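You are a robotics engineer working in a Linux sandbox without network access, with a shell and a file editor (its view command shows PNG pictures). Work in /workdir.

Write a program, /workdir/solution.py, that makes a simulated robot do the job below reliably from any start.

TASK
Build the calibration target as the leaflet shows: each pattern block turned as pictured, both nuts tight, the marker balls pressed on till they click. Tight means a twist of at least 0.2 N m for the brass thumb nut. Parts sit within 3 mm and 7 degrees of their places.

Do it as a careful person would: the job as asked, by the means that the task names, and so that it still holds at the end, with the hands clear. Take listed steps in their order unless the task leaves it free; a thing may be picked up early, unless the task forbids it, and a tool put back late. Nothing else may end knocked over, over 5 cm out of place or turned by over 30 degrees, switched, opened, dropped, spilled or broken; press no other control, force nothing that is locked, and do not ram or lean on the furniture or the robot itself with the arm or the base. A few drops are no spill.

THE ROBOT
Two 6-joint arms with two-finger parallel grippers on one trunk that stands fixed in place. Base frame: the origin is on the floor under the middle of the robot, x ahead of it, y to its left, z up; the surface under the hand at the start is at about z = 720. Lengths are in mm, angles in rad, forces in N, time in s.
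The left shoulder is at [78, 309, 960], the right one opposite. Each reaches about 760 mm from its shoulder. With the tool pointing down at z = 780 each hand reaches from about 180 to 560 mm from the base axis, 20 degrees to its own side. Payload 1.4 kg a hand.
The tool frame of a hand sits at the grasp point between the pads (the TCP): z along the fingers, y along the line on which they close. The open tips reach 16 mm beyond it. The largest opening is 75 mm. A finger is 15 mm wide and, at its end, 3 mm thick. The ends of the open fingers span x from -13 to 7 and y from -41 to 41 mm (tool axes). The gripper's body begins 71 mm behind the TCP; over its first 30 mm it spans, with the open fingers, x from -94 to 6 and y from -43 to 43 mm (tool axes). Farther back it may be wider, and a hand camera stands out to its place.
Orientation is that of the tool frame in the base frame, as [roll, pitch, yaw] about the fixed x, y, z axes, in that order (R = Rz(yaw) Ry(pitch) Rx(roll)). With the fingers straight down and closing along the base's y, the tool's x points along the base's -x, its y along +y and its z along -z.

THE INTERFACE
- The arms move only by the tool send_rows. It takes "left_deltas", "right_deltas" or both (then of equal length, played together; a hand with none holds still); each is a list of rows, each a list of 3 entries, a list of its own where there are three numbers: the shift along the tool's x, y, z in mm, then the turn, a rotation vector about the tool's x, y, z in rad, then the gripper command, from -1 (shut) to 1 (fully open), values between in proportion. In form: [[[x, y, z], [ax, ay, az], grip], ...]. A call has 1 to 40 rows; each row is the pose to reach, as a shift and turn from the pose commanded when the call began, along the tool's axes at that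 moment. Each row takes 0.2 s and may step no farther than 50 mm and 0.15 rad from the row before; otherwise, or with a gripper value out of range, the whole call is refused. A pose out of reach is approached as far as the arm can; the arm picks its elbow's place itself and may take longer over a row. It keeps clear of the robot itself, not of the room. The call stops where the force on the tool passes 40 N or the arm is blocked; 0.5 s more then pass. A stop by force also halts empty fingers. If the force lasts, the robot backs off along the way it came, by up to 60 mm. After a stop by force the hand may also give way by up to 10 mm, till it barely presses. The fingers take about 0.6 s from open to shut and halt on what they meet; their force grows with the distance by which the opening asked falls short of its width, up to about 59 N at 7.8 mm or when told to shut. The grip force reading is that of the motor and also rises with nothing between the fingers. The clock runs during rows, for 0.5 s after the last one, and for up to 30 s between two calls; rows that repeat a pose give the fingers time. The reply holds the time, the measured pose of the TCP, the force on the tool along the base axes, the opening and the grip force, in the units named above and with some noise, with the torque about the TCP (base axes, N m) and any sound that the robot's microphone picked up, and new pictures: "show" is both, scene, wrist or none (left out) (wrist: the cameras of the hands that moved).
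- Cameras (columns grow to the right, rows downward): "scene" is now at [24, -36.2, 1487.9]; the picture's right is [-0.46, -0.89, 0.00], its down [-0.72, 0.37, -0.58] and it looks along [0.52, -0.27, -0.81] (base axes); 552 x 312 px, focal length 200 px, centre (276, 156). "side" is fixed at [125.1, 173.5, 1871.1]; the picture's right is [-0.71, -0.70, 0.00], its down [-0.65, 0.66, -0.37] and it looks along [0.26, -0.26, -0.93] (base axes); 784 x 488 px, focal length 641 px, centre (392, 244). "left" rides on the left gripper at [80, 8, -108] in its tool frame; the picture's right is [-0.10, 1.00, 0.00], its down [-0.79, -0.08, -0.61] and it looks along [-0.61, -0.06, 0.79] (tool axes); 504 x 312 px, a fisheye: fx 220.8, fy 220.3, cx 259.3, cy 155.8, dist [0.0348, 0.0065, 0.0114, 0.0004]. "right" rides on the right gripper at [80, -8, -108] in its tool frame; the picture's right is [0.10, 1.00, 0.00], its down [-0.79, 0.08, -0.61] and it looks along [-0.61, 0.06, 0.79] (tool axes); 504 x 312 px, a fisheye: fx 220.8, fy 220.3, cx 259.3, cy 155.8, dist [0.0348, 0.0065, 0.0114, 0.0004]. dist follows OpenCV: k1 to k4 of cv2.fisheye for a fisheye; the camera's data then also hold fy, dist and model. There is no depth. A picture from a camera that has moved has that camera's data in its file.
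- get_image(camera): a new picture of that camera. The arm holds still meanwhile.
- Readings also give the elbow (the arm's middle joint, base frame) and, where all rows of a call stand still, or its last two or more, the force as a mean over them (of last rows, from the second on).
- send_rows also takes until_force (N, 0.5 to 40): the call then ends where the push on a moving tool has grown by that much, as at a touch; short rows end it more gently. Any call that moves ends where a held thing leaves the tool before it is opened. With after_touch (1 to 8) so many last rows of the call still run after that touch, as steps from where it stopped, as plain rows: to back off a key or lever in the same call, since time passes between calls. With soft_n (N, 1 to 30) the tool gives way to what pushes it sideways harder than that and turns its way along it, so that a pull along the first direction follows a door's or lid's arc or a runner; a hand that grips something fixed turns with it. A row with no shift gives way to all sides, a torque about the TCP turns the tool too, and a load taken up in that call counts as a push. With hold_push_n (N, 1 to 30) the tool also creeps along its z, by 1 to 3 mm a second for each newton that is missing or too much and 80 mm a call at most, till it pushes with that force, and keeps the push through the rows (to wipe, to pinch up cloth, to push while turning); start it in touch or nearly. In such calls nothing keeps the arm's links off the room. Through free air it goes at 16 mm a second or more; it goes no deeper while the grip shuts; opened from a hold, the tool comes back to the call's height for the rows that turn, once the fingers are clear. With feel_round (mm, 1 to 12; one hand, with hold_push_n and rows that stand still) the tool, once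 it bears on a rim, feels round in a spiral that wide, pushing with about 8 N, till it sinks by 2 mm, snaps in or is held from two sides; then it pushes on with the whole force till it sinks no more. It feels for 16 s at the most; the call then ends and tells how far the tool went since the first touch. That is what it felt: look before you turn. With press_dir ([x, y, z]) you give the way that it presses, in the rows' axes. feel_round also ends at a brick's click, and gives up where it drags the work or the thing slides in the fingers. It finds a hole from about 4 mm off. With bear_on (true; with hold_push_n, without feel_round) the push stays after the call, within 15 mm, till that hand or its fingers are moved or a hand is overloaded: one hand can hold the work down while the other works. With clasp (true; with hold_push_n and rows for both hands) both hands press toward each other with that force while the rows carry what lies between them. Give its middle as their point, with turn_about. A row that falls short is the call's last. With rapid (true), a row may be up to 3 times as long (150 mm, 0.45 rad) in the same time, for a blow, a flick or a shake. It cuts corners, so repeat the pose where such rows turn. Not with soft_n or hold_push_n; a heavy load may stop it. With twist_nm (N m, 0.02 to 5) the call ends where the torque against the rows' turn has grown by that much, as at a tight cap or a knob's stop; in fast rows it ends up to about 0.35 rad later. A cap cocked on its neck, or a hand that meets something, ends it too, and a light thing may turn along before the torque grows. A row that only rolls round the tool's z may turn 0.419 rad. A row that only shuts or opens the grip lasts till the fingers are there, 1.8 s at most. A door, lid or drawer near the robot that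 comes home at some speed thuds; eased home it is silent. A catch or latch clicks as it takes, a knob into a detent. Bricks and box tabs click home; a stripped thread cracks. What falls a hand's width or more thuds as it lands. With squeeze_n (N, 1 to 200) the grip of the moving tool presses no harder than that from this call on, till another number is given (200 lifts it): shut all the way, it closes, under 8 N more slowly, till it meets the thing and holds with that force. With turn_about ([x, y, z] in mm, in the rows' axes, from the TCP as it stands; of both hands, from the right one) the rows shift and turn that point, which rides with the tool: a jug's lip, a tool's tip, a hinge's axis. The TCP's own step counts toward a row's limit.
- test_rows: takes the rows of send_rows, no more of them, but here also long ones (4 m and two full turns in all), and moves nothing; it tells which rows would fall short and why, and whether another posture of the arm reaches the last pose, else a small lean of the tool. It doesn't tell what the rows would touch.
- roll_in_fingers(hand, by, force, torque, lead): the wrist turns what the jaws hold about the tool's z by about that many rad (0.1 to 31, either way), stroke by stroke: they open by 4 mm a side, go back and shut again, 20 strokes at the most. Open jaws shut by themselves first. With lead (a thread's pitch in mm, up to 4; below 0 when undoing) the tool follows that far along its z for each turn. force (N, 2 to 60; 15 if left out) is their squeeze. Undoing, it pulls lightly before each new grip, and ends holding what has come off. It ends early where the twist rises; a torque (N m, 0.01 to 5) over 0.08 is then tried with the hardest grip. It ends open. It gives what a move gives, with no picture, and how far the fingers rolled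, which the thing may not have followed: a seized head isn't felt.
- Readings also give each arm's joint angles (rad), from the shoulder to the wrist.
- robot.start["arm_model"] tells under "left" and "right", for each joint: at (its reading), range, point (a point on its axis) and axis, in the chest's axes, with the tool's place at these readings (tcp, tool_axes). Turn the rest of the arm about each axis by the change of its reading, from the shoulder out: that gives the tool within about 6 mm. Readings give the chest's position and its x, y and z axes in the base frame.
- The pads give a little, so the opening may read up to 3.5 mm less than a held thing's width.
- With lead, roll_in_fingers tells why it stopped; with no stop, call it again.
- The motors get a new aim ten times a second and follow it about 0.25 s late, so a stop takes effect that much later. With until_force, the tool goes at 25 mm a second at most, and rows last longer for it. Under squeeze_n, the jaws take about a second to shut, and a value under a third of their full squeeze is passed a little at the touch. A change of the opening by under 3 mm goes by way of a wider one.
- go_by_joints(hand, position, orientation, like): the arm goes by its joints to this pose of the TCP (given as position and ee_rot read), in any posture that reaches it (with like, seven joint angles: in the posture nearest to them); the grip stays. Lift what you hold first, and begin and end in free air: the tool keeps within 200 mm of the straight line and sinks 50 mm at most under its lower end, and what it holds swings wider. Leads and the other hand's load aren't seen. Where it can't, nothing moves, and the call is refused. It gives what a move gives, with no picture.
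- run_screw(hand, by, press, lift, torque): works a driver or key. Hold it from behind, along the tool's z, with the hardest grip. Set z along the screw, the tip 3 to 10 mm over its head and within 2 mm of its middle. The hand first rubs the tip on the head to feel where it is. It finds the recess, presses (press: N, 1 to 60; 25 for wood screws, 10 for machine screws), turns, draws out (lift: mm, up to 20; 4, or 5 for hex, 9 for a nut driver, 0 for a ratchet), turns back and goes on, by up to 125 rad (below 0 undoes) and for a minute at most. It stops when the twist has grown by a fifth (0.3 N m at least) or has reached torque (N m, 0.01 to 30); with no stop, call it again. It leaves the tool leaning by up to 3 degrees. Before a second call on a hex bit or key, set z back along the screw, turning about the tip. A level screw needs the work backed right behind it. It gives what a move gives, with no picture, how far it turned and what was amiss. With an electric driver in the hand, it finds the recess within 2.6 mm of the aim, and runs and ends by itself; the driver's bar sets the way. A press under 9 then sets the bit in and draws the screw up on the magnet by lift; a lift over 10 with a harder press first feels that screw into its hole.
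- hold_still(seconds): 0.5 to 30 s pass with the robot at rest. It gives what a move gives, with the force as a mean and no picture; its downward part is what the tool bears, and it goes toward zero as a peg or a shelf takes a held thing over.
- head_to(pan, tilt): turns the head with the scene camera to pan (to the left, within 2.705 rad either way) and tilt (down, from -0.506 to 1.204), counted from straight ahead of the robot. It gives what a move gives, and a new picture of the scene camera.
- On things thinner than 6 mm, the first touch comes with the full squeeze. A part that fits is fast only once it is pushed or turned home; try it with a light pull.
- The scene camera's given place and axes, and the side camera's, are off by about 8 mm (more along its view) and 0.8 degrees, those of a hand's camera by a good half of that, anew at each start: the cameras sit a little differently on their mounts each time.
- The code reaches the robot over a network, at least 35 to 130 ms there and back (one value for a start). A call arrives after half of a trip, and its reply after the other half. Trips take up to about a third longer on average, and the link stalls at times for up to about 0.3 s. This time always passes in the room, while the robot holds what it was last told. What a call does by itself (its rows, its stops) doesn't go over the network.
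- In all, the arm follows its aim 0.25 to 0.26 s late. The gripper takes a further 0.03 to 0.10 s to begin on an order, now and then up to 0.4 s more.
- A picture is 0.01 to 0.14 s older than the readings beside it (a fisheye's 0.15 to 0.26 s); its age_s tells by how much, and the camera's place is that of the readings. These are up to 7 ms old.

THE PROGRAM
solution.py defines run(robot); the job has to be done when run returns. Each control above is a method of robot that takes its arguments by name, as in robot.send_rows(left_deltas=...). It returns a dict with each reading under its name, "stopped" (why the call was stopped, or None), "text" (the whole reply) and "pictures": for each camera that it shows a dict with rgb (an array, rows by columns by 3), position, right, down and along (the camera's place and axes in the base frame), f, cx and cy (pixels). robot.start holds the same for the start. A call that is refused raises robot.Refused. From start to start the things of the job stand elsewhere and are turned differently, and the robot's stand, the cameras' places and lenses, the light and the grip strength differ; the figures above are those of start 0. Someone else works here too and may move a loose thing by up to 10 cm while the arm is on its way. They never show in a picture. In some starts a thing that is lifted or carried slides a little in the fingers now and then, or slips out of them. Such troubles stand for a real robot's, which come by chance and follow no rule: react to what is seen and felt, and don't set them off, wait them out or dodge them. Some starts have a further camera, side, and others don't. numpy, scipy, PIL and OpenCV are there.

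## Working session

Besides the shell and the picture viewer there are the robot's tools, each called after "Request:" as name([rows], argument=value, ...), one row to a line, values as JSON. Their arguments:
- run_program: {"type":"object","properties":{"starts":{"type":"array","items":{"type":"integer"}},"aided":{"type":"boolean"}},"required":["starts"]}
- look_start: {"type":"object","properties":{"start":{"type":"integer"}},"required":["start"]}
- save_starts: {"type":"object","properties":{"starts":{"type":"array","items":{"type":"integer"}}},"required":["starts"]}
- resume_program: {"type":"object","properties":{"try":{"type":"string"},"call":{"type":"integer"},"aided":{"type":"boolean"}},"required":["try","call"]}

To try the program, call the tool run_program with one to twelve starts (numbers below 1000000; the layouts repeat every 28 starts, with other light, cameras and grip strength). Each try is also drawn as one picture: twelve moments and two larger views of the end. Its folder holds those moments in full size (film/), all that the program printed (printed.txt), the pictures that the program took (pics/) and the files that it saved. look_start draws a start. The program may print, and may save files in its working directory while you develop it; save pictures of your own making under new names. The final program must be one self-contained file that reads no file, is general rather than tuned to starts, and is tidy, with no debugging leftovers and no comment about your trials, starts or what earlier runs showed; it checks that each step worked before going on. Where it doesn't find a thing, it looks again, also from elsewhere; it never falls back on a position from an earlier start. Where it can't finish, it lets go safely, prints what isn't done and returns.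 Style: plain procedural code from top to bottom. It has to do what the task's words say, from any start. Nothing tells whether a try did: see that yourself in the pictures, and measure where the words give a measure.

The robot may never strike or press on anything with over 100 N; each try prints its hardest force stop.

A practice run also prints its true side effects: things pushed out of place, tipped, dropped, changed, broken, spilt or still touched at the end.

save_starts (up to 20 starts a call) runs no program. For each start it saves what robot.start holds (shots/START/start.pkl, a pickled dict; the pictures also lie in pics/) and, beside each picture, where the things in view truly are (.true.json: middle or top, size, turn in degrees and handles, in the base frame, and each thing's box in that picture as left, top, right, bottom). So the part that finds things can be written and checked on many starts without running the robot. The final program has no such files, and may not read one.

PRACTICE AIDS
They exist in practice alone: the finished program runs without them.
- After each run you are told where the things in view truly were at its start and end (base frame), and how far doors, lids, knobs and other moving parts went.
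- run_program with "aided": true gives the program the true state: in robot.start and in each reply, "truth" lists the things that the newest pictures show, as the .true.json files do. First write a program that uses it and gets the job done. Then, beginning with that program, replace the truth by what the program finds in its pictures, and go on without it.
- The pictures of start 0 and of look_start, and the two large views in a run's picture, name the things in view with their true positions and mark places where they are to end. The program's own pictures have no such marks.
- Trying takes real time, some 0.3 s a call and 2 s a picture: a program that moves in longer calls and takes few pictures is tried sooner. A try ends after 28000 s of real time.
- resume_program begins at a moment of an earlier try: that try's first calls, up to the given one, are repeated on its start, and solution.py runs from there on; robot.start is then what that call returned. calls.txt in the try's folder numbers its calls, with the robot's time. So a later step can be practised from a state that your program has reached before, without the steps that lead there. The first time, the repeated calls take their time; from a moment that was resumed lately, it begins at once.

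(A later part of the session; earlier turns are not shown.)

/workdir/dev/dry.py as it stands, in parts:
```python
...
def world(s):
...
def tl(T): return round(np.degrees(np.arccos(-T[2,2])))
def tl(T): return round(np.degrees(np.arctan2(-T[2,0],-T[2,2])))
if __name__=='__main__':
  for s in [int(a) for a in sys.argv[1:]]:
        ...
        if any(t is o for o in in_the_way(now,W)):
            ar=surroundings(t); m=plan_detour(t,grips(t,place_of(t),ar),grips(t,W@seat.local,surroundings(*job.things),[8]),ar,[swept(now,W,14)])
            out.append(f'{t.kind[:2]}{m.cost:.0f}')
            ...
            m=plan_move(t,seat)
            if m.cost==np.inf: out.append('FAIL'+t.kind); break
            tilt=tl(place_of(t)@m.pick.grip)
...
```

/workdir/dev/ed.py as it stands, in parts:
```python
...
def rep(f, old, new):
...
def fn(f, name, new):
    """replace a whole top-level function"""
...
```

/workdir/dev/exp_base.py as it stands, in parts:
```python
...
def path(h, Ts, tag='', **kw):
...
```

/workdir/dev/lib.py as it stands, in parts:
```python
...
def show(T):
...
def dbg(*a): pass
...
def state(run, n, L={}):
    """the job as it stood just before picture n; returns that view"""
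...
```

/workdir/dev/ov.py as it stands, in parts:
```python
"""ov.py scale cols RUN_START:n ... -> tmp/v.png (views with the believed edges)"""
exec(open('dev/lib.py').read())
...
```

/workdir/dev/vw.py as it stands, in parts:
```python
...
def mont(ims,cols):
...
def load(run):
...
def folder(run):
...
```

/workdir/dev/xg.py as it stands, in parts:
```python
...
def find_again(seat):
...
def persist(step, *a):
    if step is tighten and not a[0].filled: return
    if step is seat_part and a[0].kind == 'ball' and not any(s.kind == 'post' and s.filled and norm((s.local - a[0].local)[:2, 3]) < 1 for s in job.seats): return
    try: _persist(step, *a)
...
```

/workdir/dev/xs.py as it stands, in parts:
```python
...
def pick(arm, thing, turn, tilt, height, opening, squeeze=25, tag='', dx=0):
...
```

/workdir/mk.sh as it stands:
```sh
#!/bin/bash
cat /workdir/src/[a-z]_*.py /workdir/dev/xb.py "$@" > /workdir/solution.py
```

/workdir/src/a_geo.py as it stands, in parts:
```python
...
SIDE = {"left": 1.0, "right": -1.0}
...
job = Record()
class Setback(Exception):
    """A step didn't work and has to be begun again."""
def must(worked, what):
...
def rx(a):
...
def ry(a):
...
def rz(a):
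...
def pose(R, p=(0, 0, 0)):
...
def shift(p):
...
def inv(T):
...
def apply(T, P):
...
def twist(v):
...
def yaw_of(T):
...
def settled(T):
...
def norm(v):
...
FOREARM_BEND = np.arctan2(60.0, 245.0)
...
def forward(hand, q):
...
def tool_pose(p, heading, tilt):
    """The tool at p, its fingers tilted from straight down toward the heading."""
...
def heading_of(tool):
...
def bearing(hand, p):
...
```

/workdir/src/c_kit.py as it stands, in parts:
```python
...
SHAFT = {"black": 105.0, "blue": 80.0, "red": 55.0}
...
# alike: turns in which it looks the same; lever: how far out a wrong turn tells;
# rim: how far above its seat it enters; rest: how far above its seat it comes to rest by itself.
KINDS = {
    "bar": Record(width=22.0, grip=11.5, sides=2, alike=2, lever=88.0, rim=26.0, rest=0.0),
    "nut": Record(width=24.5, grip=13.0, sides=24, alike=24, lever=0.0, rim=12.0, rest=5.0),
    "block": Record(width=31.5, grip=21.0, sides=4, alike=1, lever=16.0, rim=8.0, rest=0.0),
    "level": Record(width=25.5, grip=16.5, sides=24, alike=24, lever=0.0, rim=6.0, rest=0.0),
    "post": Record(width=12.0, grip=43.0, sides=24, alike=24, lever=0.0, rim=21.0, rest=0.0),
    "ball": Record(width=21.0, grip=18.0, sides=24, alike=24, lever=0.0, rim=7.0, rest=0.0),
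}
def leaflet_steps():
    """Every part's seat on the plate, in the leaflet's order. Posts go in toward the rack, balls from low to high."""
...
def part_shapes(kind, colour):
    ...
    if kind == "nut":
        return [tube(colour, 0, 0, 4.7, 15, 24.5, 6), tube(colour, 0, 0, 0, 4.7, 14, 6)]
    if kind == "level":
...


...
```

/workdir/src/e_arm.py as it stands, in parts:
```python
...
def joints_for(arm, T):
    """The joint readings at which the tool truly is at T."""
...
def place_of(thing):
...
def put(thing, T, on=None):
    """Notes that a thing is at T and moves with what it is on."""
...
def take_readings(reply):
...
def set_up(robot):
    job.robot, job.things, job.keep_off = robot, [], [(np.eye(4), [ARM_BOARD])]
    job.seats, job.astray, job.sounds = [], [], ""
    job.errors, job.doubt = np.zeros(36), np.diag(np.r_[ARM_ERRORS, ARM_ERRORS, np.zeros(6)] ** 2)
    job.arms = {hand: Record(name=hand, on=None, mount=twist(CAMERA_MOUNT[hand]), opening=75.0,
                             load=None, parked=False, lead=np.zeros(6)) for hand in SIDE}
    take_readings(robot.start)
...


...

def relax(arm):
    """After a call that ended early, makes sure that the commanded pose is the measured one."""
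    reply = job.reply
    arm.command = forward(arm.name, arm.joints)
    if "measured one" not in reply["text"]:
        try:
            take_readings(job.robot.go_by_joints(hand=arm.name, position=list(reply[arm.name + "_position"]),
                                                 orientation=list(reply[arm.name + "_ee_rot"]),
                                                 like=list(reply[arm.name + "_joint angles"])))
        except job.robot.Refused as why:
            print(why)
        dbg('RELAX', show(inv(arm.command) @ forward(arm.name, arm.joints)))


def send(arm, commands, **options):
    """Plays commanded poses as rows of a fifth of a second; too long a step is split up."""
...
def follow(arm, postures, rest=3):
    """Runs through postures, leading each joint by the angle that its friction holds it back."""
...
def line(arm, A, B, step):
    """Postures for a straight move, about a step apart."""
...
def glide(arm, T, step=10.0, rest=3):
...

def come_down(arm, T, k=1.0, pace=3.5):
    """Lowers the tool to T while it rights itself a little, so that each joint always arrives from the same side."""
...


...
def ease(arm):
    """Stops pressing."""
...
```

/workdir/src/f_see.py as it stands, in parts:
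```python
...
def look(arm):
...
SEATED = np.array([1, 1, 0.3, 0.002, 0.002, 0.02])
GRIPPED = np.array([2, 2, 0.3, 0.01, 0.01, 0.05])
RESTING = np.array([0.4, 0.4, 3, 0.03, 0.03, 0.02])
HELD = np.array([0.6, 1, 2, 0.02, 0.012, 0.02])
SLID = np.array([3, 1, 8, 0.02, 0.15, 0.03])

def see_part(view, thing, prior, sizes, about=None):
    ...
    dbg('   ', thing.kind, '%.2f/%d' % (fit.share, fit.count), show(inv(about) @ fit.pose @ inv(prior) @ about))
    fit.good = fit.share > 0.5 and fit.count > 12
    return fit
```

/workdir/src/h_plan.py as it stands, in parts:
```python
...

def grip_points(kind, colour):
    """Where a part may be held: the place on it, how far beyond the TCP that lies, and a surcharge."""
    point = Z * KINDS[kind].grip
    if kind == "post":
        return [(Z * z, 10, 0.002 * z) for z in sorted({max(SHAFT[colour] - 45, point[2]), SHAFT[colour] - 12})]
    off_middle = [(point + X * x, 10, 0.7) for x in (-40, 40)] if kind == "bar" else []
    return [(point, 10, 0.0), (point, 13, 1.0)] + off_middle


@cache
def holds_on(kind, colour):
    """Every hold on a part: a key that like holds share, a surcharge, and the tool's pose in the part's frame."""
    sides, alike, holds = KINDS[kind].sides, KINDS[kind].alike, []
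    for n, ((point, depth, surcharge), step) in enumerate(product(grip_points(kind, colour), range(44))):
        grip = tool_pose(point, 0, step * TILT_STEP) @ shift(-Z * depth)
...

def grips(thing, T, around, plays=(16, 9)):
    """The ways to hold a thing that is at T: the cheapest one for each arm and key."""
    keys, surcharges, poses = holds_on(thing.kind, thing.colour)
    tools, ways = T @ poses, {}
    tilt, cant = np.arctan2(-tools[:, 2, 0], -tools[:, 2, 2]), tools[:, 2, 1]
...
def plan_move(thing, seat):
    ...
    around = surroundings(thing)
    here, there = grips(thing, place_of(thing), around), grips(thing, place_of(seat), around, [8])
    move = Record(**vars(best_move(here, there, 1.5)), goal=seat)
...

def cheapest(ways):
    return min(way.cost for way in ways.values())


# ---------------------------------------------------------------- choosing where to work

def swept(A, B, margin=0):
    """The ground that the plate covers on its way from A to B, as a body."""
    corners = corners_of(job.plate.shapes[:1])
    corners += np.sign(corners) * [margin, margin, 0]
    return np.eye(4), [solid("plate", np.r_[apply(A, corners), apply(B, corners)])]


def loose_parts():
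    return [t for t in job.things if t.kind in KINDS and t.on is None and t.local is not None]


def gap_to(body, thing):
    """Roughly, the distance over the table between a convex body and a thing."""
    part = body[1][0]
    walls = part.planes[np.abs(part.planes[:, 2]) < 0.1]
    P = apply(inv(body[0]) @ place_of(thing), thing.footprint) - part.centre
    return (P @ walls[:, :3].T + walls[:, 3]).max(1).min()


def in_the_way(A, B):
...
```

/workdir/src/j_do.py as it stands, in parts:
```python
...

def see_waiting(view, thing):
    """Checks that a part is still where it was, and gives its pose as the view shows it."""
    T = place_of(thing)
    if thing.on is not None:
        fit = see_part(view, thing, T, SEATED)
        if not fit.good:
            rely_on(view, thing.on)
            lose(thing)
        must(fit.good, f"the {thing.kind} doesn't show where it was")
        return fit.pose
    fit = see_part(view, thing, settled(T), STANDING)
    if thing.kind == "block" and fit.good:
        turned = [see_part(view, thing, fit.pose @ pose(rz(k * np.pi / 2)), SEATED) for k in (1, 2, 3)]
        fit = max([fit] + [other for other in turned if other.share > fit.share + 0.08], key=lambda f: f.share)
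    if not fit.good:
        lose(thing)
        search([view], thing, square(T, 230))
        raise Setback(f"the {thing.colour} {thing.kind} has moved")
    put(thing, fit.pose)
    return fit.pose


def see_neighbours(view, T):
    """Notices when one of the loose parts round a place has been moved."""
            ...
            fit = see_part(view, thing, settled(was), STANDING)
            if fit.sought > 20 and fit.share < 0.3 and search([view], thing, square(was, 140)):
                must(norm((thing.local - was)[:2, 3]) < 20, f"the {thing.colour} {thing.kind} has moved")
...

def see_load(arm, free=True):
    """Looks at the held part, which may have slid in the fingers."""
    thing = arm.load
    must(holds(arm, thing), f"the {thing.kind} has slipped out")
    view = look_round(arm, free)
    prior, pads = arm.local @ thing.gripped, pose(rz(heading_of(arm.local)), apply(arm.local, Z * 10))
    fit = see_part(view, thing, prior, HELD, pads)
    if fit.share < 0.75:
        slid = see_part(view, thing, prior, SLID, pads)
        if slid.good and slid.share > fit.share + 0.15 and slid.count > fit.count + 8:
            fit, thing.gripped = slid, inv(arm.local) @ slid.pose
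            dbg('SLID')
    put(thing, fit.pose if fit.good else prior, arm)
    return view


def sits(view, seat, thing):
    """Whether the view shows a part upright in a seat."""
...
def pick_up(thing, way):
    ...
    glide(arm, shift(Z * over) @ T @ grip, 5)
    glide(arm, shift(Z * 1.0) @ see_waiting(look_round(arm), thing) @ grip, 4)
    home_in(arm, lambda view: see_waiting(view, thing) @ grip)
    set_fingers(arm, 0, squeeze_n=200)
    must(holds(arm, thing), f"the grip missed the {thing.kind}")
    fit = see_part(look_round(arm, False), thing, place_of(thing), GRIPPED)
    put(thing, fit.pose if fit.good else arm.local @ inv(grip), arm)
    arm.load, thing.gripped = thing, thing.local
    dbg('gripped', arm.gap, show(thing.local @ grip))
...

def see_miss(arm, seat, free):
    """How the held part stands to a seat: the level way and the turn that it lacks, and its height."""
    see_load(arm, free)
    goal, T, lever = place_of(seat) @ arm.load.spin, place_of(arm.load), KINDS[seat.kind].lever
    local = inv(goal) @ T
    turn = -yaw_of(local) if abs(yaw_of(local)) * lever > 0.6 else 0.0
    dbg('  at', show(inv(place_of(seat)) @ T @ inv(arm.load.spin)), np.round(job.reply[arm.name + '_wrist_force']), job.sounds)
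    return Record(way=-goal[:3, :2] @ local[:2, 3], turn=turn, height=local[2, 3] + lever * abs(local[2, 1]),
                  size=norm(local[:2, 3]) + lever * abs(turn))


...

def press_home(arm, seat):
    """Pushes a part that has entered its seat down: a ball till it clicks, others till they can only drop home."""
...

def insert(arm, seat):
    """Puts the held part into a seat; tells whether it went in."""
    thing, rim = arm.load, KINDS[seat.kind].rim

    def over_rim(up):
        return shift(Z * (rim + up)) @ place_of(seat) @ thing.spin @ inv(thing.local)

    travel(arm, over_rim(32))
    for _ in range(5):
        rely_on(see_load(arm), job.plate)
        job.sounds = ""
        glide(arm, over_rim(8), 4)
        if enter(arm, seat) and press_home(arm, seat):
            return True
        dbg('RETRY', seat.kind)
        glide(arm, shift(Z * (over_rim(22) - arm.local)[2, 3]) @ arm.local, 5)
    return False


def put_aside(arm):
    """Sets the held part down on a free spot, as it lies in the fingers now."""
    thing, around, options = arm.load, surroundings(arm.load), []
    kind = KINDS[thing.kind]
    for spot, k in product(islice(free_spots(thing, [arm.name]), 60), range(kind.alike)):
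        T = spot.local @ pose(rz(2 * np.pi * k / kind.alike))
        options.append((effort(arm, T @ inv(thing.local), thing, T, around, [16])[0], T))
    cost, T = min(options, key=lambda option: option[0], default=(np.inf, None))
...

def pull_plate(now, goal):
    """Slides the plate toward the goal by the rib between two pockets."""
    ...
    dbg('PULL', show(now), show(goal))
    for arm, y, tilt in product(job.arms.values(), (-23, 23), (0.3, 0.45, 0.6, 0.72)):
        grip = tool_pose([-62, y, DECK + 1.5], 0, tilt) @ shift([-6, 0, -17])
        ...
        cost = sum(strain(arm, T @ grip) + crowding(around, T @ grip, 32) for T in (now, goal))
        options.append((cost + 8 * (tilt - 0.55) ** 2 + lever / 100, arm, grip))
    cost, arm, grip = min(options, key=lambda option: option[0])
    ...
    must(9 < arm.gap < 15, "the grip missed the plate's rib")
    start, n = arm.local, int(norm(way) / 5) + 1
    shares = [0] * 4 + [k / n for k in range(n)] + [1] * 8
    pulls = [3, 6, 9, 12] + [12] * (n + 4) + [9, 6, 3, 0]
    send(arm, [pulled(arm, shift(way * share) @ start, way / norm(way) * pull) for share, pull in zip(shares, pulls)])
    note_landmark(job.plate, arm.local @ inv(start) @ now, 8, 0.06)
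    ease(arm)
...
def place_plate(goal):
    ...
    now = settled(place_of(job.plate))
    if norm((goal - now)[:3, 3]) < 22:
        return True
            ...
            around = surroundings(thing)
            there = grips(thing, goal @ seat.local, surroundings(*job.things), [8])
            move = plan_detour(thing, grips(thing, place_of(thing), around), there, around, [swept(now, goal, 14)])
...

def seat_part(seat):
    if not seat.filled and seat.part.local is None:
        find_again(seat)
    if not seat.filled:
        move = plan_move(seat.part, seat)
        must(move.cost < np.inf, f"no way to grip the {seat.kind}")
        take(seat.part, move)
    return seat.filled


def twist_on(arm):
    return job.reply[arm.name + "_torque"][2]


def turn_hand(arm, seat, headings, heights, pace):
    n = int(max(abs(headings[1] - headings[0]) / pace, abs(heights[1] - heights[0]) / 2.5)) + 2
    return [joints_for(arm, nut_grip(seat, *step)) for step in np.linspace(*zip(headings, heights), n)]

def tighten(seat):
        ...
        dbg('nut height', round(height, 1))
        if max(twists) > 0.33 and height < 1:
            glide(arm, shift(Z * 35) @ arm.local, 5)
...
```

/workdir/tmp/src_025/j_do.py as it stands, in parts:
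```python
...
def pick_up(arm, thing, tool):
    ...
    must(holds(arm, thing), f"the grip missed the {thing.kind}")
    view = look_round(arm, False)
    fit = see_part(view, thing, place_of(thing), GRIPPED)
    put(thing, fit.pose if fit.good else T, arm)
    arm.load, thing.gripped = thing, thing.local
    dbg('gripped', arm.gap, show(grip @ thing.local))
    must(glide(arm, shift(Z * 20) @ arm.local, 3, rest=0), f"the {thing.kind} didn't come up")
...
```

```bash
cd /workdir && cp -r src tmp/src_027 && cat > tmp/e1.py <<'EOF'
import sys; sys.path.insert(0,'dev')
from ed import *
fn('e','relax','''
def relax(arm):
    """After a call that ended early, makes the measured pose the commanded one."""
    reply, arm.command = job.reply, forward(arm.name, arm.joints)
    try:
        take_readings(job.robot.go_by_joints(hand=arm.name, position=list(reply[arm.name + "_position"]),
                                             orientation=list(reply[arm.name + "_ee_rot"]),
                                             like=list(reply[arm.name + "_joint angles"])))
        arm.in_step = True
    except job.robot.Refused:
        arm.in_step = False
    dbg('RELAX', arm.in_step, show(inv(arm.command) @ forward(arm.name, arm.joints)))
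''')
rep('e','''            relax(arm)
            return False
    return True''','''            relax(arm)
            return False
    if not arm.in_step:
        relax(arm)
    return True''')
rep('e','load=None, parked=False, lead','load=None, parked=False, in_step=True, lead')
fn('e','come_down','''
def come_down(arm, T):
    """Lowers the tool to T while it rights itself a little, so that each joint always arrives from the same side."""
    lean = twist(np.r_[0, 0, 0, rz(bearing(arm.name, T[:3, 3])) @ X * 0.04])
    above = pose((lean @ T)[:3, :3], T[:3, 3] + Z * 20)
    must(follow(arm, line(arm, arm.local, above, 6) + line(arm, above, T, 3.5)), f"the {arm.name} hand was stopped")
''')
fn('e','nudge','''
def sink(arm, depth):
    """A small move straight down that keeps the command's lead over the joints."""
    commands = [shift(-Z * down) @ arm.command for down in np.linspace(0, depth, int(depth / 2) + 2)[1:]]
    must(send(arm, commands + commands[-1:] * 3), f"the {arm.name} hand was stopped")
''')
rep('c','''# rim: how far above its seat it enters; rest: how far above its seat it comes to rest by itself.''','''# rim: how far above its seat it enters; catch: from how far aside it does so;
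# rest: how far above its seat it comes to rest by itself.''')
rep('c','rim=26.0, rest','rim=26.0, catch=1.8, rest')
rep('c','rim=12.0, rest','rim=12.5, catch=1.0, rest')
rep('c','rim=8.0, rest','rim=8.0, catch=1.1, rest')
rep('c','rim=6.0, rest','rim=6.0, catch=1.1, rest')
rep('c','rim=21.0, rest','rim=21.0, catch=1.6, rest')
rep('c','rim=7.0, rest','rim=7.0, catch=1.6, rest')
rep('c','[tube(colour, 0, 0, 4.7, 15, 24.5, 6), tube(colour, 0, 0, 0, 4.7, 14, 6)]','[tube(colour, 0, 0, 4.3, 14.5, 24.8, 6), tube(colour, 0, 0, 0, 4.3, 14, 6)]')
rep('f','GRIPPED = np.array([2, 2, 0.3, 0.01, 0.01, 0.05])','GRIPPED = np.array([1, 3, 0.3, 0.01, 0.01, 0.05])')
rep('f','HELD = np.array([0.6, 1, 2, 0.02, 0.012, 0.02])','HELD = np.array([0.6, 1, 1, 0.02, 0.03, 0.02])')
rep('f','SLID = np.array([3, 1, 8, 0.02, 0.15, 0.03])','SLID = np.array([2, 1, 4, 0.02, 0.1, 0.03])')
rep('f','''    fit.good = fit.share > 0.5 and fit.count > 12
''','''    fit.good, fit.gone = fit.share > 0.5 and fit.count > 12, fit.share < 0.3 and fit.sought > 20
''')
fn('j','see_waiting','''
def see_waiting(view, thing):
    """Checks that a part is still where it was, and gives its pose as the view shows it."""
    T = place_of(thing)
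    if thing.on is not None:
        fit = see_part(view, thing, T, SEATED)
        if not fit.good:
            rely_on(view, thing.on)
        if fit.gone:
            lose(thing)
            raise Setback(f"the {thing.kind} doesn't show where it was")
        return fit.pose if fit.good else T
    fit = see_part(view, thing, settled(T), STANDING)
    if thing.kind == "block" and fit.good:
        turned = [see_part(view, thing, fit.pose @ pose(rz(k * np.pi / 2)), SEATED) for k in (1, 2, 3)]
        fit = max([fit] + [other for other in turned if other.share > fit.share + 0.08], key=lambda f: f.share)
    if not fit.good:
        lose(thing)
        search([view], thing, square(T, 230))
        raise Setback(f"the {thing.colour} {thing.kind} has moved")
    put(thing, fit.pose)
    return fit.pose
''')
rep('j','if fit.sought > 20 and fit.share < 0.3 and search','if fit.gone and search')
fn('j','home_in','''
def home_in(arm, goal, aim):
    """Brings the open hand down to a grip, and anew while it is off; aim tells from a view where the tool should be."""
    bias = np.zeros(3)
    for slack in (0.8, 1.0, 1.2, 1.4, 1.6):
        come_down(arm, shift(bias) @ goal)
        miss = (aim(look_round(arm, False)) - arm.local)[:3, 3]
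        dbg('grip miss', rz(-heading_of(goal)) @ miss)
        if all(np.abs(rz(-heading_of(goal)) @ miss) < slack * np.array([2.8, 3.5, 2.2])):
            return
        bias = np.clip(bias + 0.6 * miss, -5, 5)
    raise Setback("the hand doesn't get to its place")


def pads_of(arm):
    """A level frame between the pads, its y along the line on which they close."""
    return pose(rz(heading_of(arm.local)), apply(arm.local, Z * 10))


def see_between_fingers(view, thing, sizes):
    fit = see_part(view, thing, place_of(thing), sizes, pads_of(view.arm))
    return fit.pose if fit.good else place_of(thing)
''')
rep('j','''    glide(arm, shift(Z * 1.0) @ see_waiting(look_round(arm), thing) @ grip, 4)
    home_in(arm, lambda view: see_waiting(view, thing) @ grip)
''','''    home_in(arm, see_waiting(look_round(arm), thing) @ grip, lambda view: see_between_fingers(view, thing, SEATED) @ grip)
''')
rep('j','''    fit = see_part(look_round(arm, False), thing, place_of(thing), GRIPPED)
    put(thing, fit.pose if fit.good else arm.local @ inv(grip), arm)
''','''    view = look_round(arm, False)
    centred = shift(-arm.local[:3, 1] * (inv(arm.local) @ place_of(thing) @ grip)[1, 3]) @ place_of(thing)
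    put(thing, centred, arm)
    put(thing, see_between_fingers(view, thing, GRIPPED), arm)
''')
rep('f','GRIPPED = np.array([1, 3, 0.3,','GRIPPED = np.array([1.5, 1, 0.3,')
fn('j','enter','')
fn('j','press_home','''
def press_home(arm, seat, height):
    """Pushes a part that has entered its seat down: a ball till it clicks, others till they can only drop home."""
    kind = KINDS[seat.kind]
    for _ in range(4):
        if "snap" in job.sounds if seat.kind == "ball" else height < kind.rest + 1.5:
            return True
        sink(arm, max(height - kind.rest, 0) + 3)
        height = see_miss(arm, seat, False).height
    return "snap" in job.sounds if seat.kind == "ball" else height < (kind.rim + kind.rest) / 2


def plunge(arm, seat, height):
    """Lowers a part that is lined up just over its seat; tells whether it went in."""
    rim, job.sounds = KINDS[seat.kind].rim, ""
    for beyond in (4.5, 2.5):
        sink(arm, max(height - rim, 0) + beyond)
        height = see_miss(arm, seat, False).height
        if height < rim - 3 or "snap" in job.sounds:
            return press_home(arm, seat, height)
    return False
''')
fn('j','insert','''
def insert(arm, seat):
    """Puts the held part into a seat; tells whether it went in. Sticking joints don't make small moves sideways,
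    so the hand comes down anew until the part is lined up. After each landing on the rim it aims a little aside."""
    thing, kind = arm.load, KINDS[seat.kind]

    def over_rim(up):
        return shift(Z * (kind.rim + up)) @ place_of(seat) @ thing.spin @ inv(thing.local)

    travel(arm, over_rim(32))
    rely_on(see_load(arm), job.plate)
    bias, landings, hops = np.zeros(3), 0, 0
    while landings < 8 and hops < 12:
        aside = rz(2.4 * landings) @ X * 0.6 * np.sqrt(max(landings - 1, 0))
        come_down(arm, shift(bias + aside) @ over_rim(3.5))
        miss = see_miss(arm, seat, True)
        bias += 0.4 * (miss.way + aside + Z * np.clip(kind.rim + 3.5 - miss.height, -3, 3))
        hops += 1
        if norm(miss.way + aside) + miss.skew < kind.catch + 0.15 * (hops - 1):
            if plunge(arm, seat, miss.height):
                return True
            dbg('RETRY', seat.kind)
            landings, hops = landings + 1, 0
            glide(arm, shift(Z * (over_rim(12) - arm.local)[2, 3]) @ arm.local, 5, rest=0)
    return False
''')
fn('j','see_miss','''
def see_miss(arm, seat, free):
    """How the held part stands to a seat: the level way that it lacks, how far its ends are turned off, its height."""
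    see_load(arm, free)
    goal, lever = place_of(seat) @ arm.load.spin, KINDS[seat.kind].lever
    local = inv(goal) @ place_of(arm.load)
    dbg('  at', show(inv(place_of(seat)) @ place_of(arm.load) @ inv(arm.load.spin)), np.round(job.reply[arm.name + '_wrist_force']), job.sounds)
    return Record(way=-goal[:3, :2] @ local[:2, 3], skew=max(abs(yaw_of(local)) * lever - 0.4, 0),
                  height=local[2, 3] + lever * abs(local[2, 1]))
''')
rep('j','max(twists) > 0.33 and height < 1:','max(twists) > 0.33 and height < 1.3:')
EOF
python3 tmp/e1.py && cat > tmp/h1.py <<'EOF'
exec(open('dev/lib.py').read())
import re
out=[]
for run in sys.argv[1:]:
    txt=open(folder(run)+'/dbg.txt').read().split('\n')
    ns=[]; last=None
    for l in txt:
        if 'MOVE' in l: last=0
        if '   at [' in l and last is not None and last<2: ns.append(int(l.split()[0][1:])); last+=1
    for n in ns:
        v=state(run,n); arm=v.arm; t=arm.load
        for lm in (job.rack,job.plate): see_landmark(v,lm,False)
        prior,pads=arm.local@t.gripped,pads_of(arm)
        f=see_part(v,t,prior,HELD,pads)
        g=max((see_part(v,t,pads@pose(ry(a))@inv(pads)@prior,SLID,pads) for a in (0,-.12,.12,-.24,.24)),key=lambda f:f.count*f.share)
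        d=lambda f:show(inv(pads)@f.pose@inv(prior)@pads)
        out.append((run,n,t.kind,t.colour,f.share,f.count,d(f),g.share,g.count,d(g)))
pickle.dump(out,open('tmp/h1_%s.pkl'%sys.argv[1],'wb'))
EOF
export OMP_NUM_THREADS=1 OPENBLAS_NUM_THREADS=1; (for s in 4 5 12 15 3 8; do python3 tmp/h1.py 27_$s; done & for s in 16 20 22 25 27 18; do python3 tmp/h1.py 27_$s; done; wait)
python3 - <<'EOF'
import pickle,glob,numpy as np
np.set_printoptions(precision=1,suppress=True,linewidth=200)
O=[o for f in glob.glob('/workdir/tmp/h1_*.pkl') for o in pickle.load(open(f,'rb'))]
for k in ('bar','nut','block','level','post','ball'):
    S=[o for o in O if o[2]==k]; print(k,len(S),np.percentile([o[4]*100 for o in S],[5,25,50,75]),'sd',np.std([o[6] for o in S],0),'mean',np.mean([o[6] for o in S],0))
for o in O:
    if o[7]>o[4]+.1 and o[8]>o[5]+5: print(*o[:4],'%.2f/%d'%o[4:6],o[6],'%.2f/%d'%o[7:9],o[9])
EOF
```

```text
bar 20 [95.  96.1 97.4 98.6] sd [0.1 0.1 0.1 0.3 0.1 0. ] mean [ 0.1  0.  -0.1  0.1 -0.   0. ]
nut 48 [80.  86.  92.6 97.8] sd [0.1 0.1 0.1 0.3 0.4 0. ] mean [ 0.2 -0.   0.3 -0.  -0.3  0. ]
block 110 [67.4 83.6 89.2 95.4] sd [0.2 0.1 0.7 0.4 1.  0.4] mean [ 0.  -0.  -0.1 -0.   0.6 -0.1]
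level 20 [86.  90.5 92.  93.6] sd [0.1 0.1 0.1 0.2 0.7 0. ] mean [-0.1 -0.1 -0.1 -0.2 -0.4  0. ]
post 130 [64.2 72.1 80.3 86.2] sd [0.2 0.1 0.6 0.3 1.  0. ] mean [ 0.2  0.   0.3 -0.  -1.2  0. ]
ball 112 [71.5 76.  78.6 80.8] sd [0.1 0.3 0.4 0.3 0.3 0. ] mean [ 0.  -0.1  0.1  0.  -0.5  0. ]
27_5 142 nut brass 0.84/37 [0.2 0.  0.3 0.2 0.4 0. ] 0.96/45 [ 0.3 -0.1  0.4 -0.   4.1  0. ]
27_5 144 nut brass 0.77/34 [ 0.2  0.1  0.4  0.5  0.4 -0. ] 0.91/40 [ 0.   0.1  0.6  0.1  4.7 -0. ]
27_4 450 block green 0.78/115 [-0.3  0.1  0.4  0.2  1.6 -0.3] 0.89/134 [-1.9  0.1  1.3  0.4 -0.2 -0.4]
27_8 643 level lime 0.86/56 [-0.   0.1 -0.5 -0.5 -3.   0. ] 1.00/64 [ 0.7 -0.1 -1.1 -0.3 -5.9  0. ]
27_20 773 post red 0.66/49 [ 0.3 -0.   1.4 -0.1  0.1  0. ] 0.80/60 [ 0.2 -0.   1.5 -0.3 -3.3 -0.1]
```

```bash
cd /workdir && cat > tmp/e2.py <<'EOF'
import sys; sys.path.insert(0,'dev')
from ed import *
rep('f','HELD = np.array([0.6, 1, 1, 0.02, 0.03, 0.02])','HELD = np.array([0.6, 1, 1, 0.02, 0.012, 0.02])')
fn('j','see_load','''
def see_load(arm, free=True):
    """Looks at the held part, which may have slid or swung in the fingers."""
    thing = arm.load
    must(holds(arm, thing), f"the {thing.kind} has slipped out")
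    view = look_round(arm, free)
    prior, pads = arm.local @ thing.gripped, pads_of(arm)
    fit = see_part(view, thing, prior, HELD, pads)
    if fit.share < 0.85:
        swung = [pads @ pose(ry(a)) @ inv(pads) @ prior for a in (0, -0.12, 0.12, -0.24, 0.24)]
        slid = max((see_part(view, thing, T, SLID, pads) for T in swung), key=lambda fit: fit.count * fit.share)
        if slid.good and slid.share > fit.share + 0.15 and slid.count > fit.count + 8:
            dbg('SLID %.2f/%d %.2f/%d' % (fit.share, fit.count, slid.share, slid.count), show(inv(pads) @ slid.pose @ inv(prior) @ pads))
            fit, thing.gripped = slid, inv(arm.local) @ slid.pose
    put(thing, fit.pose if fit.good else prior, arm)
    return view
''')
EOF
python3 tmp/e2.py
export OMP_NUM_THREADS=1 OPENBLAS_NUM_THREADS=1; (for s in 4 5 12 15 3 8; do python3 tmp/h1.py 27_$s; done & for s in 16 20 22 25 27 18; do python3 tmp/h1.py 27_$s; done; wait)
cat > tmp/h2.py <<'EOF'
import pickle,glob,numpy as np
np.set_printoptions(precision=1,suppress=True,linewidth=200)
O=[o for f in glob.glob('/workdir/tmp/h1_*.pkl') for o in pickle.load(open(f,'rb'))]
for k in ('bar','nut','block','level','post','ball'):
    S=[o for o in O if o[2]==k]; print(k,len(S),np.percentile([o[4]*100 for o in S],[5,25,50,75]),'sd',np.std([o[6] for o in S],0),'mean',np.mean([o[6] for o in S],0))
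for o in O:
    if o[7]>o[4]+.12 and o[8]>o[5]+6: print(*o[:4],'%.2f/%d'%o[4:6],o[6],'%.2f/%d'%o[7:9],o[9])
EOF
python3 tmp/h2.py; grep SLID runs/027*/dbg.txt
```

```text
bar 20 [95.  96.  97.4 98.6] sd [0.1 0.1 0.1 0.3 0.1 0. ] mean [ 0.1  0.  -0.1  0.1 -0.   0. ]
nut 48 [78.2 87.2 93.1 97.7] sd [0.1 0.1 0.1 0.3 0.1 0. ] mean [ 0.2 -0.   0.4 -0.  -0.1  0. ]
block 110 [66.4 83.2 89.2 95.7] sd [0.2 0.1 0.7 0.4 0.3 0.4] mean [-0.   0.  -0.1 -0.   0.2 -0.1]
level 20 [85.6 89.3 92.4 93.7] sd [0.1 0.1 0.1 0.2 0.1 0. ] mean [-0.1 -0.1 -0.1 -0.2 -0.1  0. ]
post 130 [64.1 72.1 78.  85.7] sd [0.3 0.1 0.7 0.3 0.4 0. ] mean [ 0.3  0.   0.5 -0.  -0.4  0. ]
ball 112 [70.6 76.  78.7 80.4] sd [0.1 0.3 0.4 0.3 0.1 0. ] mean [ 0.  -0.1  0.1  0.  -0.1  0. ]
27_5 142 nut brass 0.80/35 [0.2 0.  0.3 0.2 0.  0. ] 0.96/45 [ 0.3 -0.1  0.4 -0.   4.1  0. ]
27_5 144 nut brass 0.74/31 [ 0.2  0.2  0.4  0.6  0.  -0. ] 0.91/40 [ 0.   0.1  0.6  0.1  4.7 -0. ]
27_27 1194 post red 0.68/57 [ 0.3  0.1  1.2 -0.3 -0.2 -0. ] 0.80/68 [ 0.2  0.1  0.2 -0.6 -6.6 -0.1]
27_8 643 level lime 0.73/49 [-0.1  0.3 -0.2 -0.5 -0.5  0. ] 1.00/64 [ 0.7 -0.1 -1.1 -0.3 -5.9  0. ]
27_8 790 post blue 0.48/45 [ 0.1  0.1 -0.  -0.2 -0.   0. ] 0.72/58 [ 1.   0.1  3.4 -0.4 -2.7  0. ]
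27_20 773 post red 0.67/51 [ 0.3  0.   1.4 -0.1  0.   0. ] 0.80/60 [ 0.2 -0.   1.5 -0.3 -3.3 -0.1]
runs/027_start12/dbg.txt:#615 SLID
runs/027_start12/dbg.txt:#735 SLID
runs/027_start3/dbg.txt:#1287 SLID
runs/027_start8/dbg.txt:#643 SLID
```

```bash
cd /workdir && cat > tmp/c1.py <<'EOF'
exec(open('dev/dry.py').read().split("if __name__")[0])
for s in map(int,sys.argv[1:]):
    world(s); out=[]
    job.seats=leaflet_steps(); W=work_place(job.seats); put(job.plate,W)
    for t in loose_parts():
        here=grips(t,place_of(t),surroundings(t)); r=min(reach_of(h,place_of(t)) for h in SIDE)
        if r<520: continue
        if not here: out.append(f'{t.kind} r{r:.0f} NONE'); continue
        w=min(here.values(),key=lambda w:w.cost)
        if w.cost>.5: out.append(f'{t.kind} r{r:.0f} c{w.cost:.1f} t{tl(place_of(t)@w.grip)} b{joints_for(w.arm,place_of(t)@w.grip)[2]-FOREARM_BEND:.2f}')
    if out: print(s,' | '.join(out),flush=True)
EOF
export OMP_NUM_THREADS=1 OPENBLAS_NUM_THREADS=1; python3 tmp/c1.py $(seq 0 13) > tmp/o1 & python3 tmp/c1.py $(seq 14 27) > tmp/o2; wait; cat tmp/o1 tmp/o2
```

```text
2 block r615 c1.1 t49 b0.72
6 block r588 c0.7 t41 b0.85
7 bar r574 NONE
9 block r671 NONE | level r681 c2.3 t49 b0.45 | nut r723 NONE
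17 block r620 c0.6 t49 b0.87 | bar r557 c2.8 t41 b0.39
18 level r665 c1.6 t49 b0.59
19 nut r688 c4.1 t49 b0.40 | nut r656 c0.9 t49 b0.78
23 block r672 NONE | block r678 c1.6 t49 b0.53
25 block r639 c1.1 t41 b0.63 | level r623 c0.7 t41 b0.83
```

```bash
cd /workdir && cat > tmp/e3.py <<'EOF'
import sys; sys.path.insert(0,'dev')
from ed import *
rep('h','''def cheapest(ways):
    return min(way.cost for way in ways.values())
''','''def cheapest(ways):
    return min((way.cost for way in ways.values()), default=np.inf)


def plan_rake(thing):
    """How a hand that lies on its side can draw a far part nearer, with its lower fingertip on the part's far edge."""
    T, around, best = place_of(thing), surroundings(thing), IMPOSSIBLE
    corners = apply(T, corners_of(thing.shapes))
    middle, top = (corners.min(0) + corners.max(0)) / 2, corners[:, 2].max()
    walls = ConvexHull(corners[:, :2] - middle[:2]).equations
    for arm, turn in product(job.arms.values(), np.linspace(-0.75, 0.75, 11)):
        heading = bearing(arm.name, middle) + turn
        out = rz(heading) @ X
        extent = 1 / (walls[:, :2] @ out[:2] / -walls[:, 2]).max()
        lane = [headroom(around[7], shift(-out * far) @ T, thing.footprint) > -4 for far in range(10, 121, 10)]
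        way = -out * 10 * (lane + [False]).index(False)
        for side, tilt, overlap in product((-1, 1), (0.9, 1.0, 1.1, 1.2), (12, 6, 0)) if norm(way) >= 30 else []:
            tool = tool_pose([*(middle + out * (extent + overlap))[:2], top], heading, tilt) \\
                @ pose(rz(side * np.pi / 2)) @ shift([0, side * 27.5, -16])
            cost = sum(strain(arm, P) + crowding(around, P, 50) for P in (tool, shift(way) @ tool))
            cost += extent / 10 + tilt + turn ** 2 - overlap / 8 - norm(way) / 30
            if cost < best.cost:
                best = Record(cost=cost, arm=arm, grip=inv(T) @ tool, way=way)
    return best
''')
rep('j','''def pull_plate(now, goal):''','''def rake(thing, plan):
    """Draws a part over the table to where it can be gripped."""
    arm, turned = plan.arm, place_of(thing)[:3, :3]
    arm.opening = 50.0
    dbg('RAKE', thing.kind, arm.name, plan.cost, show(place_of(thing)), plan.way, joints_for(arm, place_of(thing) @ plan.grip))
    travel(arm, shift(Z * 50) @ place_of(thing) @ plan.grip)
    for up in (22, 8):
        tool = pose(turned, see_waiting(look_round(arm), thing)[:3, 3]) @ plan.grip
        dbg('rake at', show(inv(tool) @ arm.local))
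        glide(arm, shift(Z * up) @ tool, 4)
    before, n = place_of(thing), int(norm(plan.way) / 4)
    force = plan.way / norm(plan.way) - 2.5 * Z
    send(arm, [pulled(arm, tool, force * share) for share in eased(8)] + [pulled(arm, tool, force)] * 2)
    dbg('rake on', (arm.local - tool)[:3, 3], look(arm) and 0)
    send(arm, [pulled(arm, shift(plan.way * share) @ tool, force) for share in [*eased(n), 1, 1]])
    dbg('rake end', (arm.local - tool)[:3, 3], look(arm) and 0)
    ease(arm)
    put(thing, shift(plan.way) @ before)
    glide(arm, shift(Z * 60) @ arm.local, 5)
    lose(thing)
    if search([look_round(arm)], thing, square(before, 160)):
        must(norm((place_of(thing) - before)[:2, 3]) > 15, f"the {thing.kind} didn't come along")


def pull_plate(now, goal):''')
fn('j','seat_part','''
def seat_part(seat):
    thing = seat.part
    if not seat.filled and thing.local is None:
        find_again(seat)
    if seat.filled:
        return True
    move = plan_move(thing, seat)
    far = thing.on is None and min(reach_of(hand, place_of(thing)) for hand in SIDE) > 480
    raking = plan_rake(thing) if far and (move.cost == np.inf or move.pick.cost > 1.4) else IMPOSSIBLE
    if raking.cost < np.inf:
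        rake(thing, raking)
    else:
        must(move.cost < np.inf, f"no way to grip the {seat.kind}")
        take(thing, move)
    return False
''')
rep('j','(0.3, 0.45, 0.6, 0.72)):','(0.2, 0.3, 0.45, 0.6, 0.72)):')
rep('j','8 * (tilt - 0.55) ** 2','8 * (tilt - 0.3) ** 2')
rep('j','''    start, n = arm.local, int(norm(way) / 5) + 1
    shares = [0] * 4 + [k / n for k in range(n)] + [1] * 8
    pulls = [3, 6, 9, 12] + [12] * (n + 4) + [9, 6, 3, 0]
    send(arm, [pulled(arm, shift(way * share) @ start, way / norm(way) * pull) for share, pull in zip(shares, pulls)])
''','''    start, force = arm.local, 12 * way / norm(way)
    path = [shift(way * share) @ start for share in np.linspace(0, 1, int(norm(way) / 5) + 2)]
    path = path[:1] * 4 + [T for T in path if apply(pulled(arm, T, force), HAND_CLOUD)[:, 0].min() > 172]
    shares = [0.25, 0.5, 0.75] + [1] * (len(path) + 1) + [0.75, 0.5, 0.25, 0]
    send(arm, [pulled(arm, T, force * share) for T, share in zip(path + path[-1:] * 8, shares)])
    job.pulls += 1
''')
rep('j','if norm((goal - now)[:3, 3]) < 22:','if norm((goal - now)[:3, 3]) < 14 + 9 * job.pulls:')
rep('e','job.seats, job.astray, job.sounds = [], [], ""','job.seats, job.astray, job.sounds, job.pulls = [], [], "", 0')
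rep('dev/dry.py','''            if m.cost==np.inf: out.append''','''            if t.on is None and min(reach_of(h,place_of(t)) for h in SIDE)>480 and (m.cost==np.inf or m.pick.cost>1.4):
                r=plan_rake(t)
                if r.cost<np.inf:
                    q=joints_for(r.arm,place_of(t)@r.grip); out.append(f'RAKE{t.kind}({r.cost:.1f},{norm(r.way):.0f},t{np.arccos(-(place_of(t)@r.grip)[2,2]):.1f},q{np.round(q,1)})'); put(t,shift(r.way)@place_of(t)); continue
            if m.cost==np.inf: out.append''')
EOF
python3 tmp/e3.py; export OMP_NUM_THREADS=1 OPENBLAS_NUM_THREADS=1; python3 dev/dry.py 7 9 23 > tmp/o1 & python3 dev/dry.py 17 18 19 > tmp/o2; wait; cat tmp/o1 tmp/o2
```

```text
7: 526,-98->425,-60 bl0 | FAILbar bl25> po25> po41 ba41 23
9: 638,20->425,0 bl0 bl0 | RAKEnut(-1.2,120,t1.2,q[-0.1  1.6  0.7 -0.3  0.3  1.7]) nu41 bl33> RAKEblock(-2.4,120,t1.1,q[ 0.   1.3  1.2 -0.4 -0.3 -1.7]) bl33> RAKElevel(-1.7,120,t1.2,q[ 0.1  1.4  1.1 -0.4  0.6  1.9]) po41 ba41 36
23: 632,-4->425,-15 ba0 bl0 | bl33> RAKEblock(-1.4,120,t1.2,q[ 0.1  1.3  1.2 -0.5  0.6  1.9]) bl41> bl49> po41 ba41 42
17: 578,-44->425,-60 bl0 bl0 bl0 | RAKEbar(0.6,30,t0.9,q[ 0.1  1.1  1.4 -0.  -0.6  1. ]) ba-8> bl41 po25> po41 37
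18: 600,-94->425,-135 ba0 nu0 bl0 | bl41> le49(1.6) po25> po25> ba41 38
19: 620,-102->425,-60 ba0 bl0 le0 | RAKEnut(-2.8,120,t1.1,q[-0.3  1.4  1.  -0.3 -0.1 -1.6]) nu49 bl25> po25> po41 ba41 32
```

```bash
cd /workdir && cat > tmp/c2.py <<'EOF'
exec(open('dev/dry.py').read().split("if __name__")[0])
ims=[]
for s in map(int,sys.argv[1:]):
    world(s); job.seats=leaflet_steps(); W=work_place(job.seats); put(job.plate,W); ims.append(top(s))
cv2.imwrite('tmp/v.png',mont(ims,2))
EOF
python3 tmp/c2.py 7 17 18 23
```

```text
(no output)
```

View /workdir/tmp/v.png

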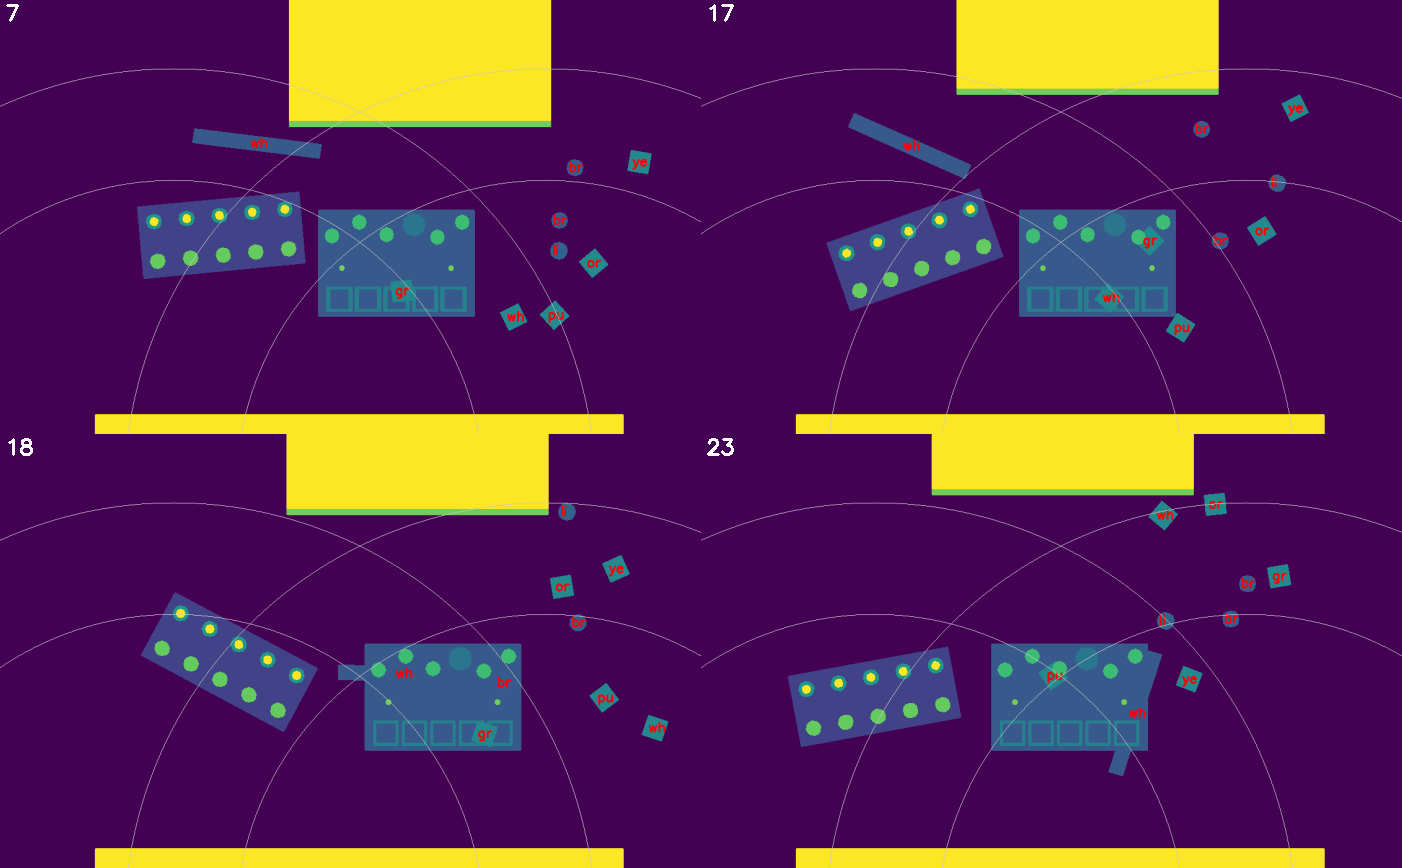

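```bash
cd /workdir && cat > tmp/e4.py <<'EOF'
import sys; sys.path.insert(0,'dev')
from ed import *
fn('h','grip_points','''
def grip_points(kind, colour):
    """Where a part may be held: a frame on it, how far beyond the TCP that lies, a surcharge,
    and whether the hold is true enough for putting the part into a seat."""
    point = Z * KINDS[kind].grip
    if kind == "post":
        heights = sorted({max(SHAFT[colour] - 45, point[2]), SHAFT[colour] - 12})
        return [(shift(Z * z), 10, 0.002 * z, True) for z in heights]
    points = [(shift(point), 10, 0.0, True), (shift(point), 13, 1.0, True)]
    if kind == "bar":
        points += [(shift(point + X * x), 10, 0.7, True) for x in (-40, 40)]
        points += [(pose(rx(cant), point + Z), 10, 0.2, False) for cant in (-0.25, 0.25)]
    return points
''')
fn('h','holds_on','''
def holds_on(kind, colour, seating):
    """Every hold on a part: a key that like holds share, a surcharge, and the tool's pose in the part's frame."""
    sides, alike, holds = KINDS[kind].sides, KINDS[kind].alike, []
    for n, ((frame, depth, surcharge, true), step) in enumerate(product(grip_points(kind, colour), range(44))):
        grip = frame @ tool_pose([0, 0, 0], 0, step * TILT_STEP) @ shift(-Z * depth)
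        holds += [((n, side % (sides // alike)), surcharge, pose(rz(np.pi / 2 + 2 * np.pi * side / sides)) @ grip)
                  for side in range(sides) if true or not seating]
    keys, surcharges, poses = zip(*holds)
    return keys, np.array(surcharges), np.array(poses)
''')
rep('h','''def grips(thing, T, around, plays=(16, 9)):''','''def grips(thing, T, around, seating=False):''')
rep('h','''holds_on(thing.kind, thing.colour)
    tools, ways = T @ poses, {}''','''holds_on(thing.kind, thing.colour, seating)
    tools, ways, plays = T @ poses, {}, [8] if seating else [16, 9]''')
rep('h','around, [8])','around, seating=True)')
rep('j','surroundings(*job.things), [8])','surroundings(*job.things), seating=True)')
rep('dev/dry.py','surroundings(*job.things),[8])','surroundings(*job.things),True)')
rep('h','''        lane = [headroom(around[7], shift(-out * far) @ T, thing.footprint) > -4 for far in range(10, 121, 10)]
''','''        lane = [headroom(around[2 if far < 40 else 7], shift(-out * far) @ T, thing.footprint) > -4
                for far in range(10, 121, 10)]
''')
rep('j','if raking.cost < np.inf:','if raking.cost < (np.inf if move.cost == np.inf else -0.5):')
rep('dev/dry.py','if r.cost<np.inf:','if r.cost<(np.inf if m.cost==np.inf else -.5):')
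EOF
python3 tmp/e4.py; export OMP_NUM_THREADS=1 OPENBLAS_NUM_THREADS=1; python3 dev/dry.py 7 > tmp/o1 & python3 dev/dry.py 17 18 > tmp/o2; wait; cat tmp/o1 tmp/o2; python3 tmp/c1.py 7 17
```

```text
7: 526,-98->425,-60 bl0 | ba0>(1.9) bl25> po25> po41 ba41 31
17: 578,-44->425,-60 bl0 bl0 bl0 | ba0>(1.7) bl41 po25> po41 38
18: 600,-94->425,-135 ba0 nu0 bl0 | bl41> le49(1.6) po25> po25> ba41 37
7 bar r574 c1.5 t0 b0.65
17 block r620 c0.6 t49 b0.87 | bar r557 c1.3 t0 b0.90
```

```bash
cd /workdir && ./mk.sh dev/xg.py && python3 -c "import ast;ast.parse(open('solution.py').read())"
```

```text
(no output)
```

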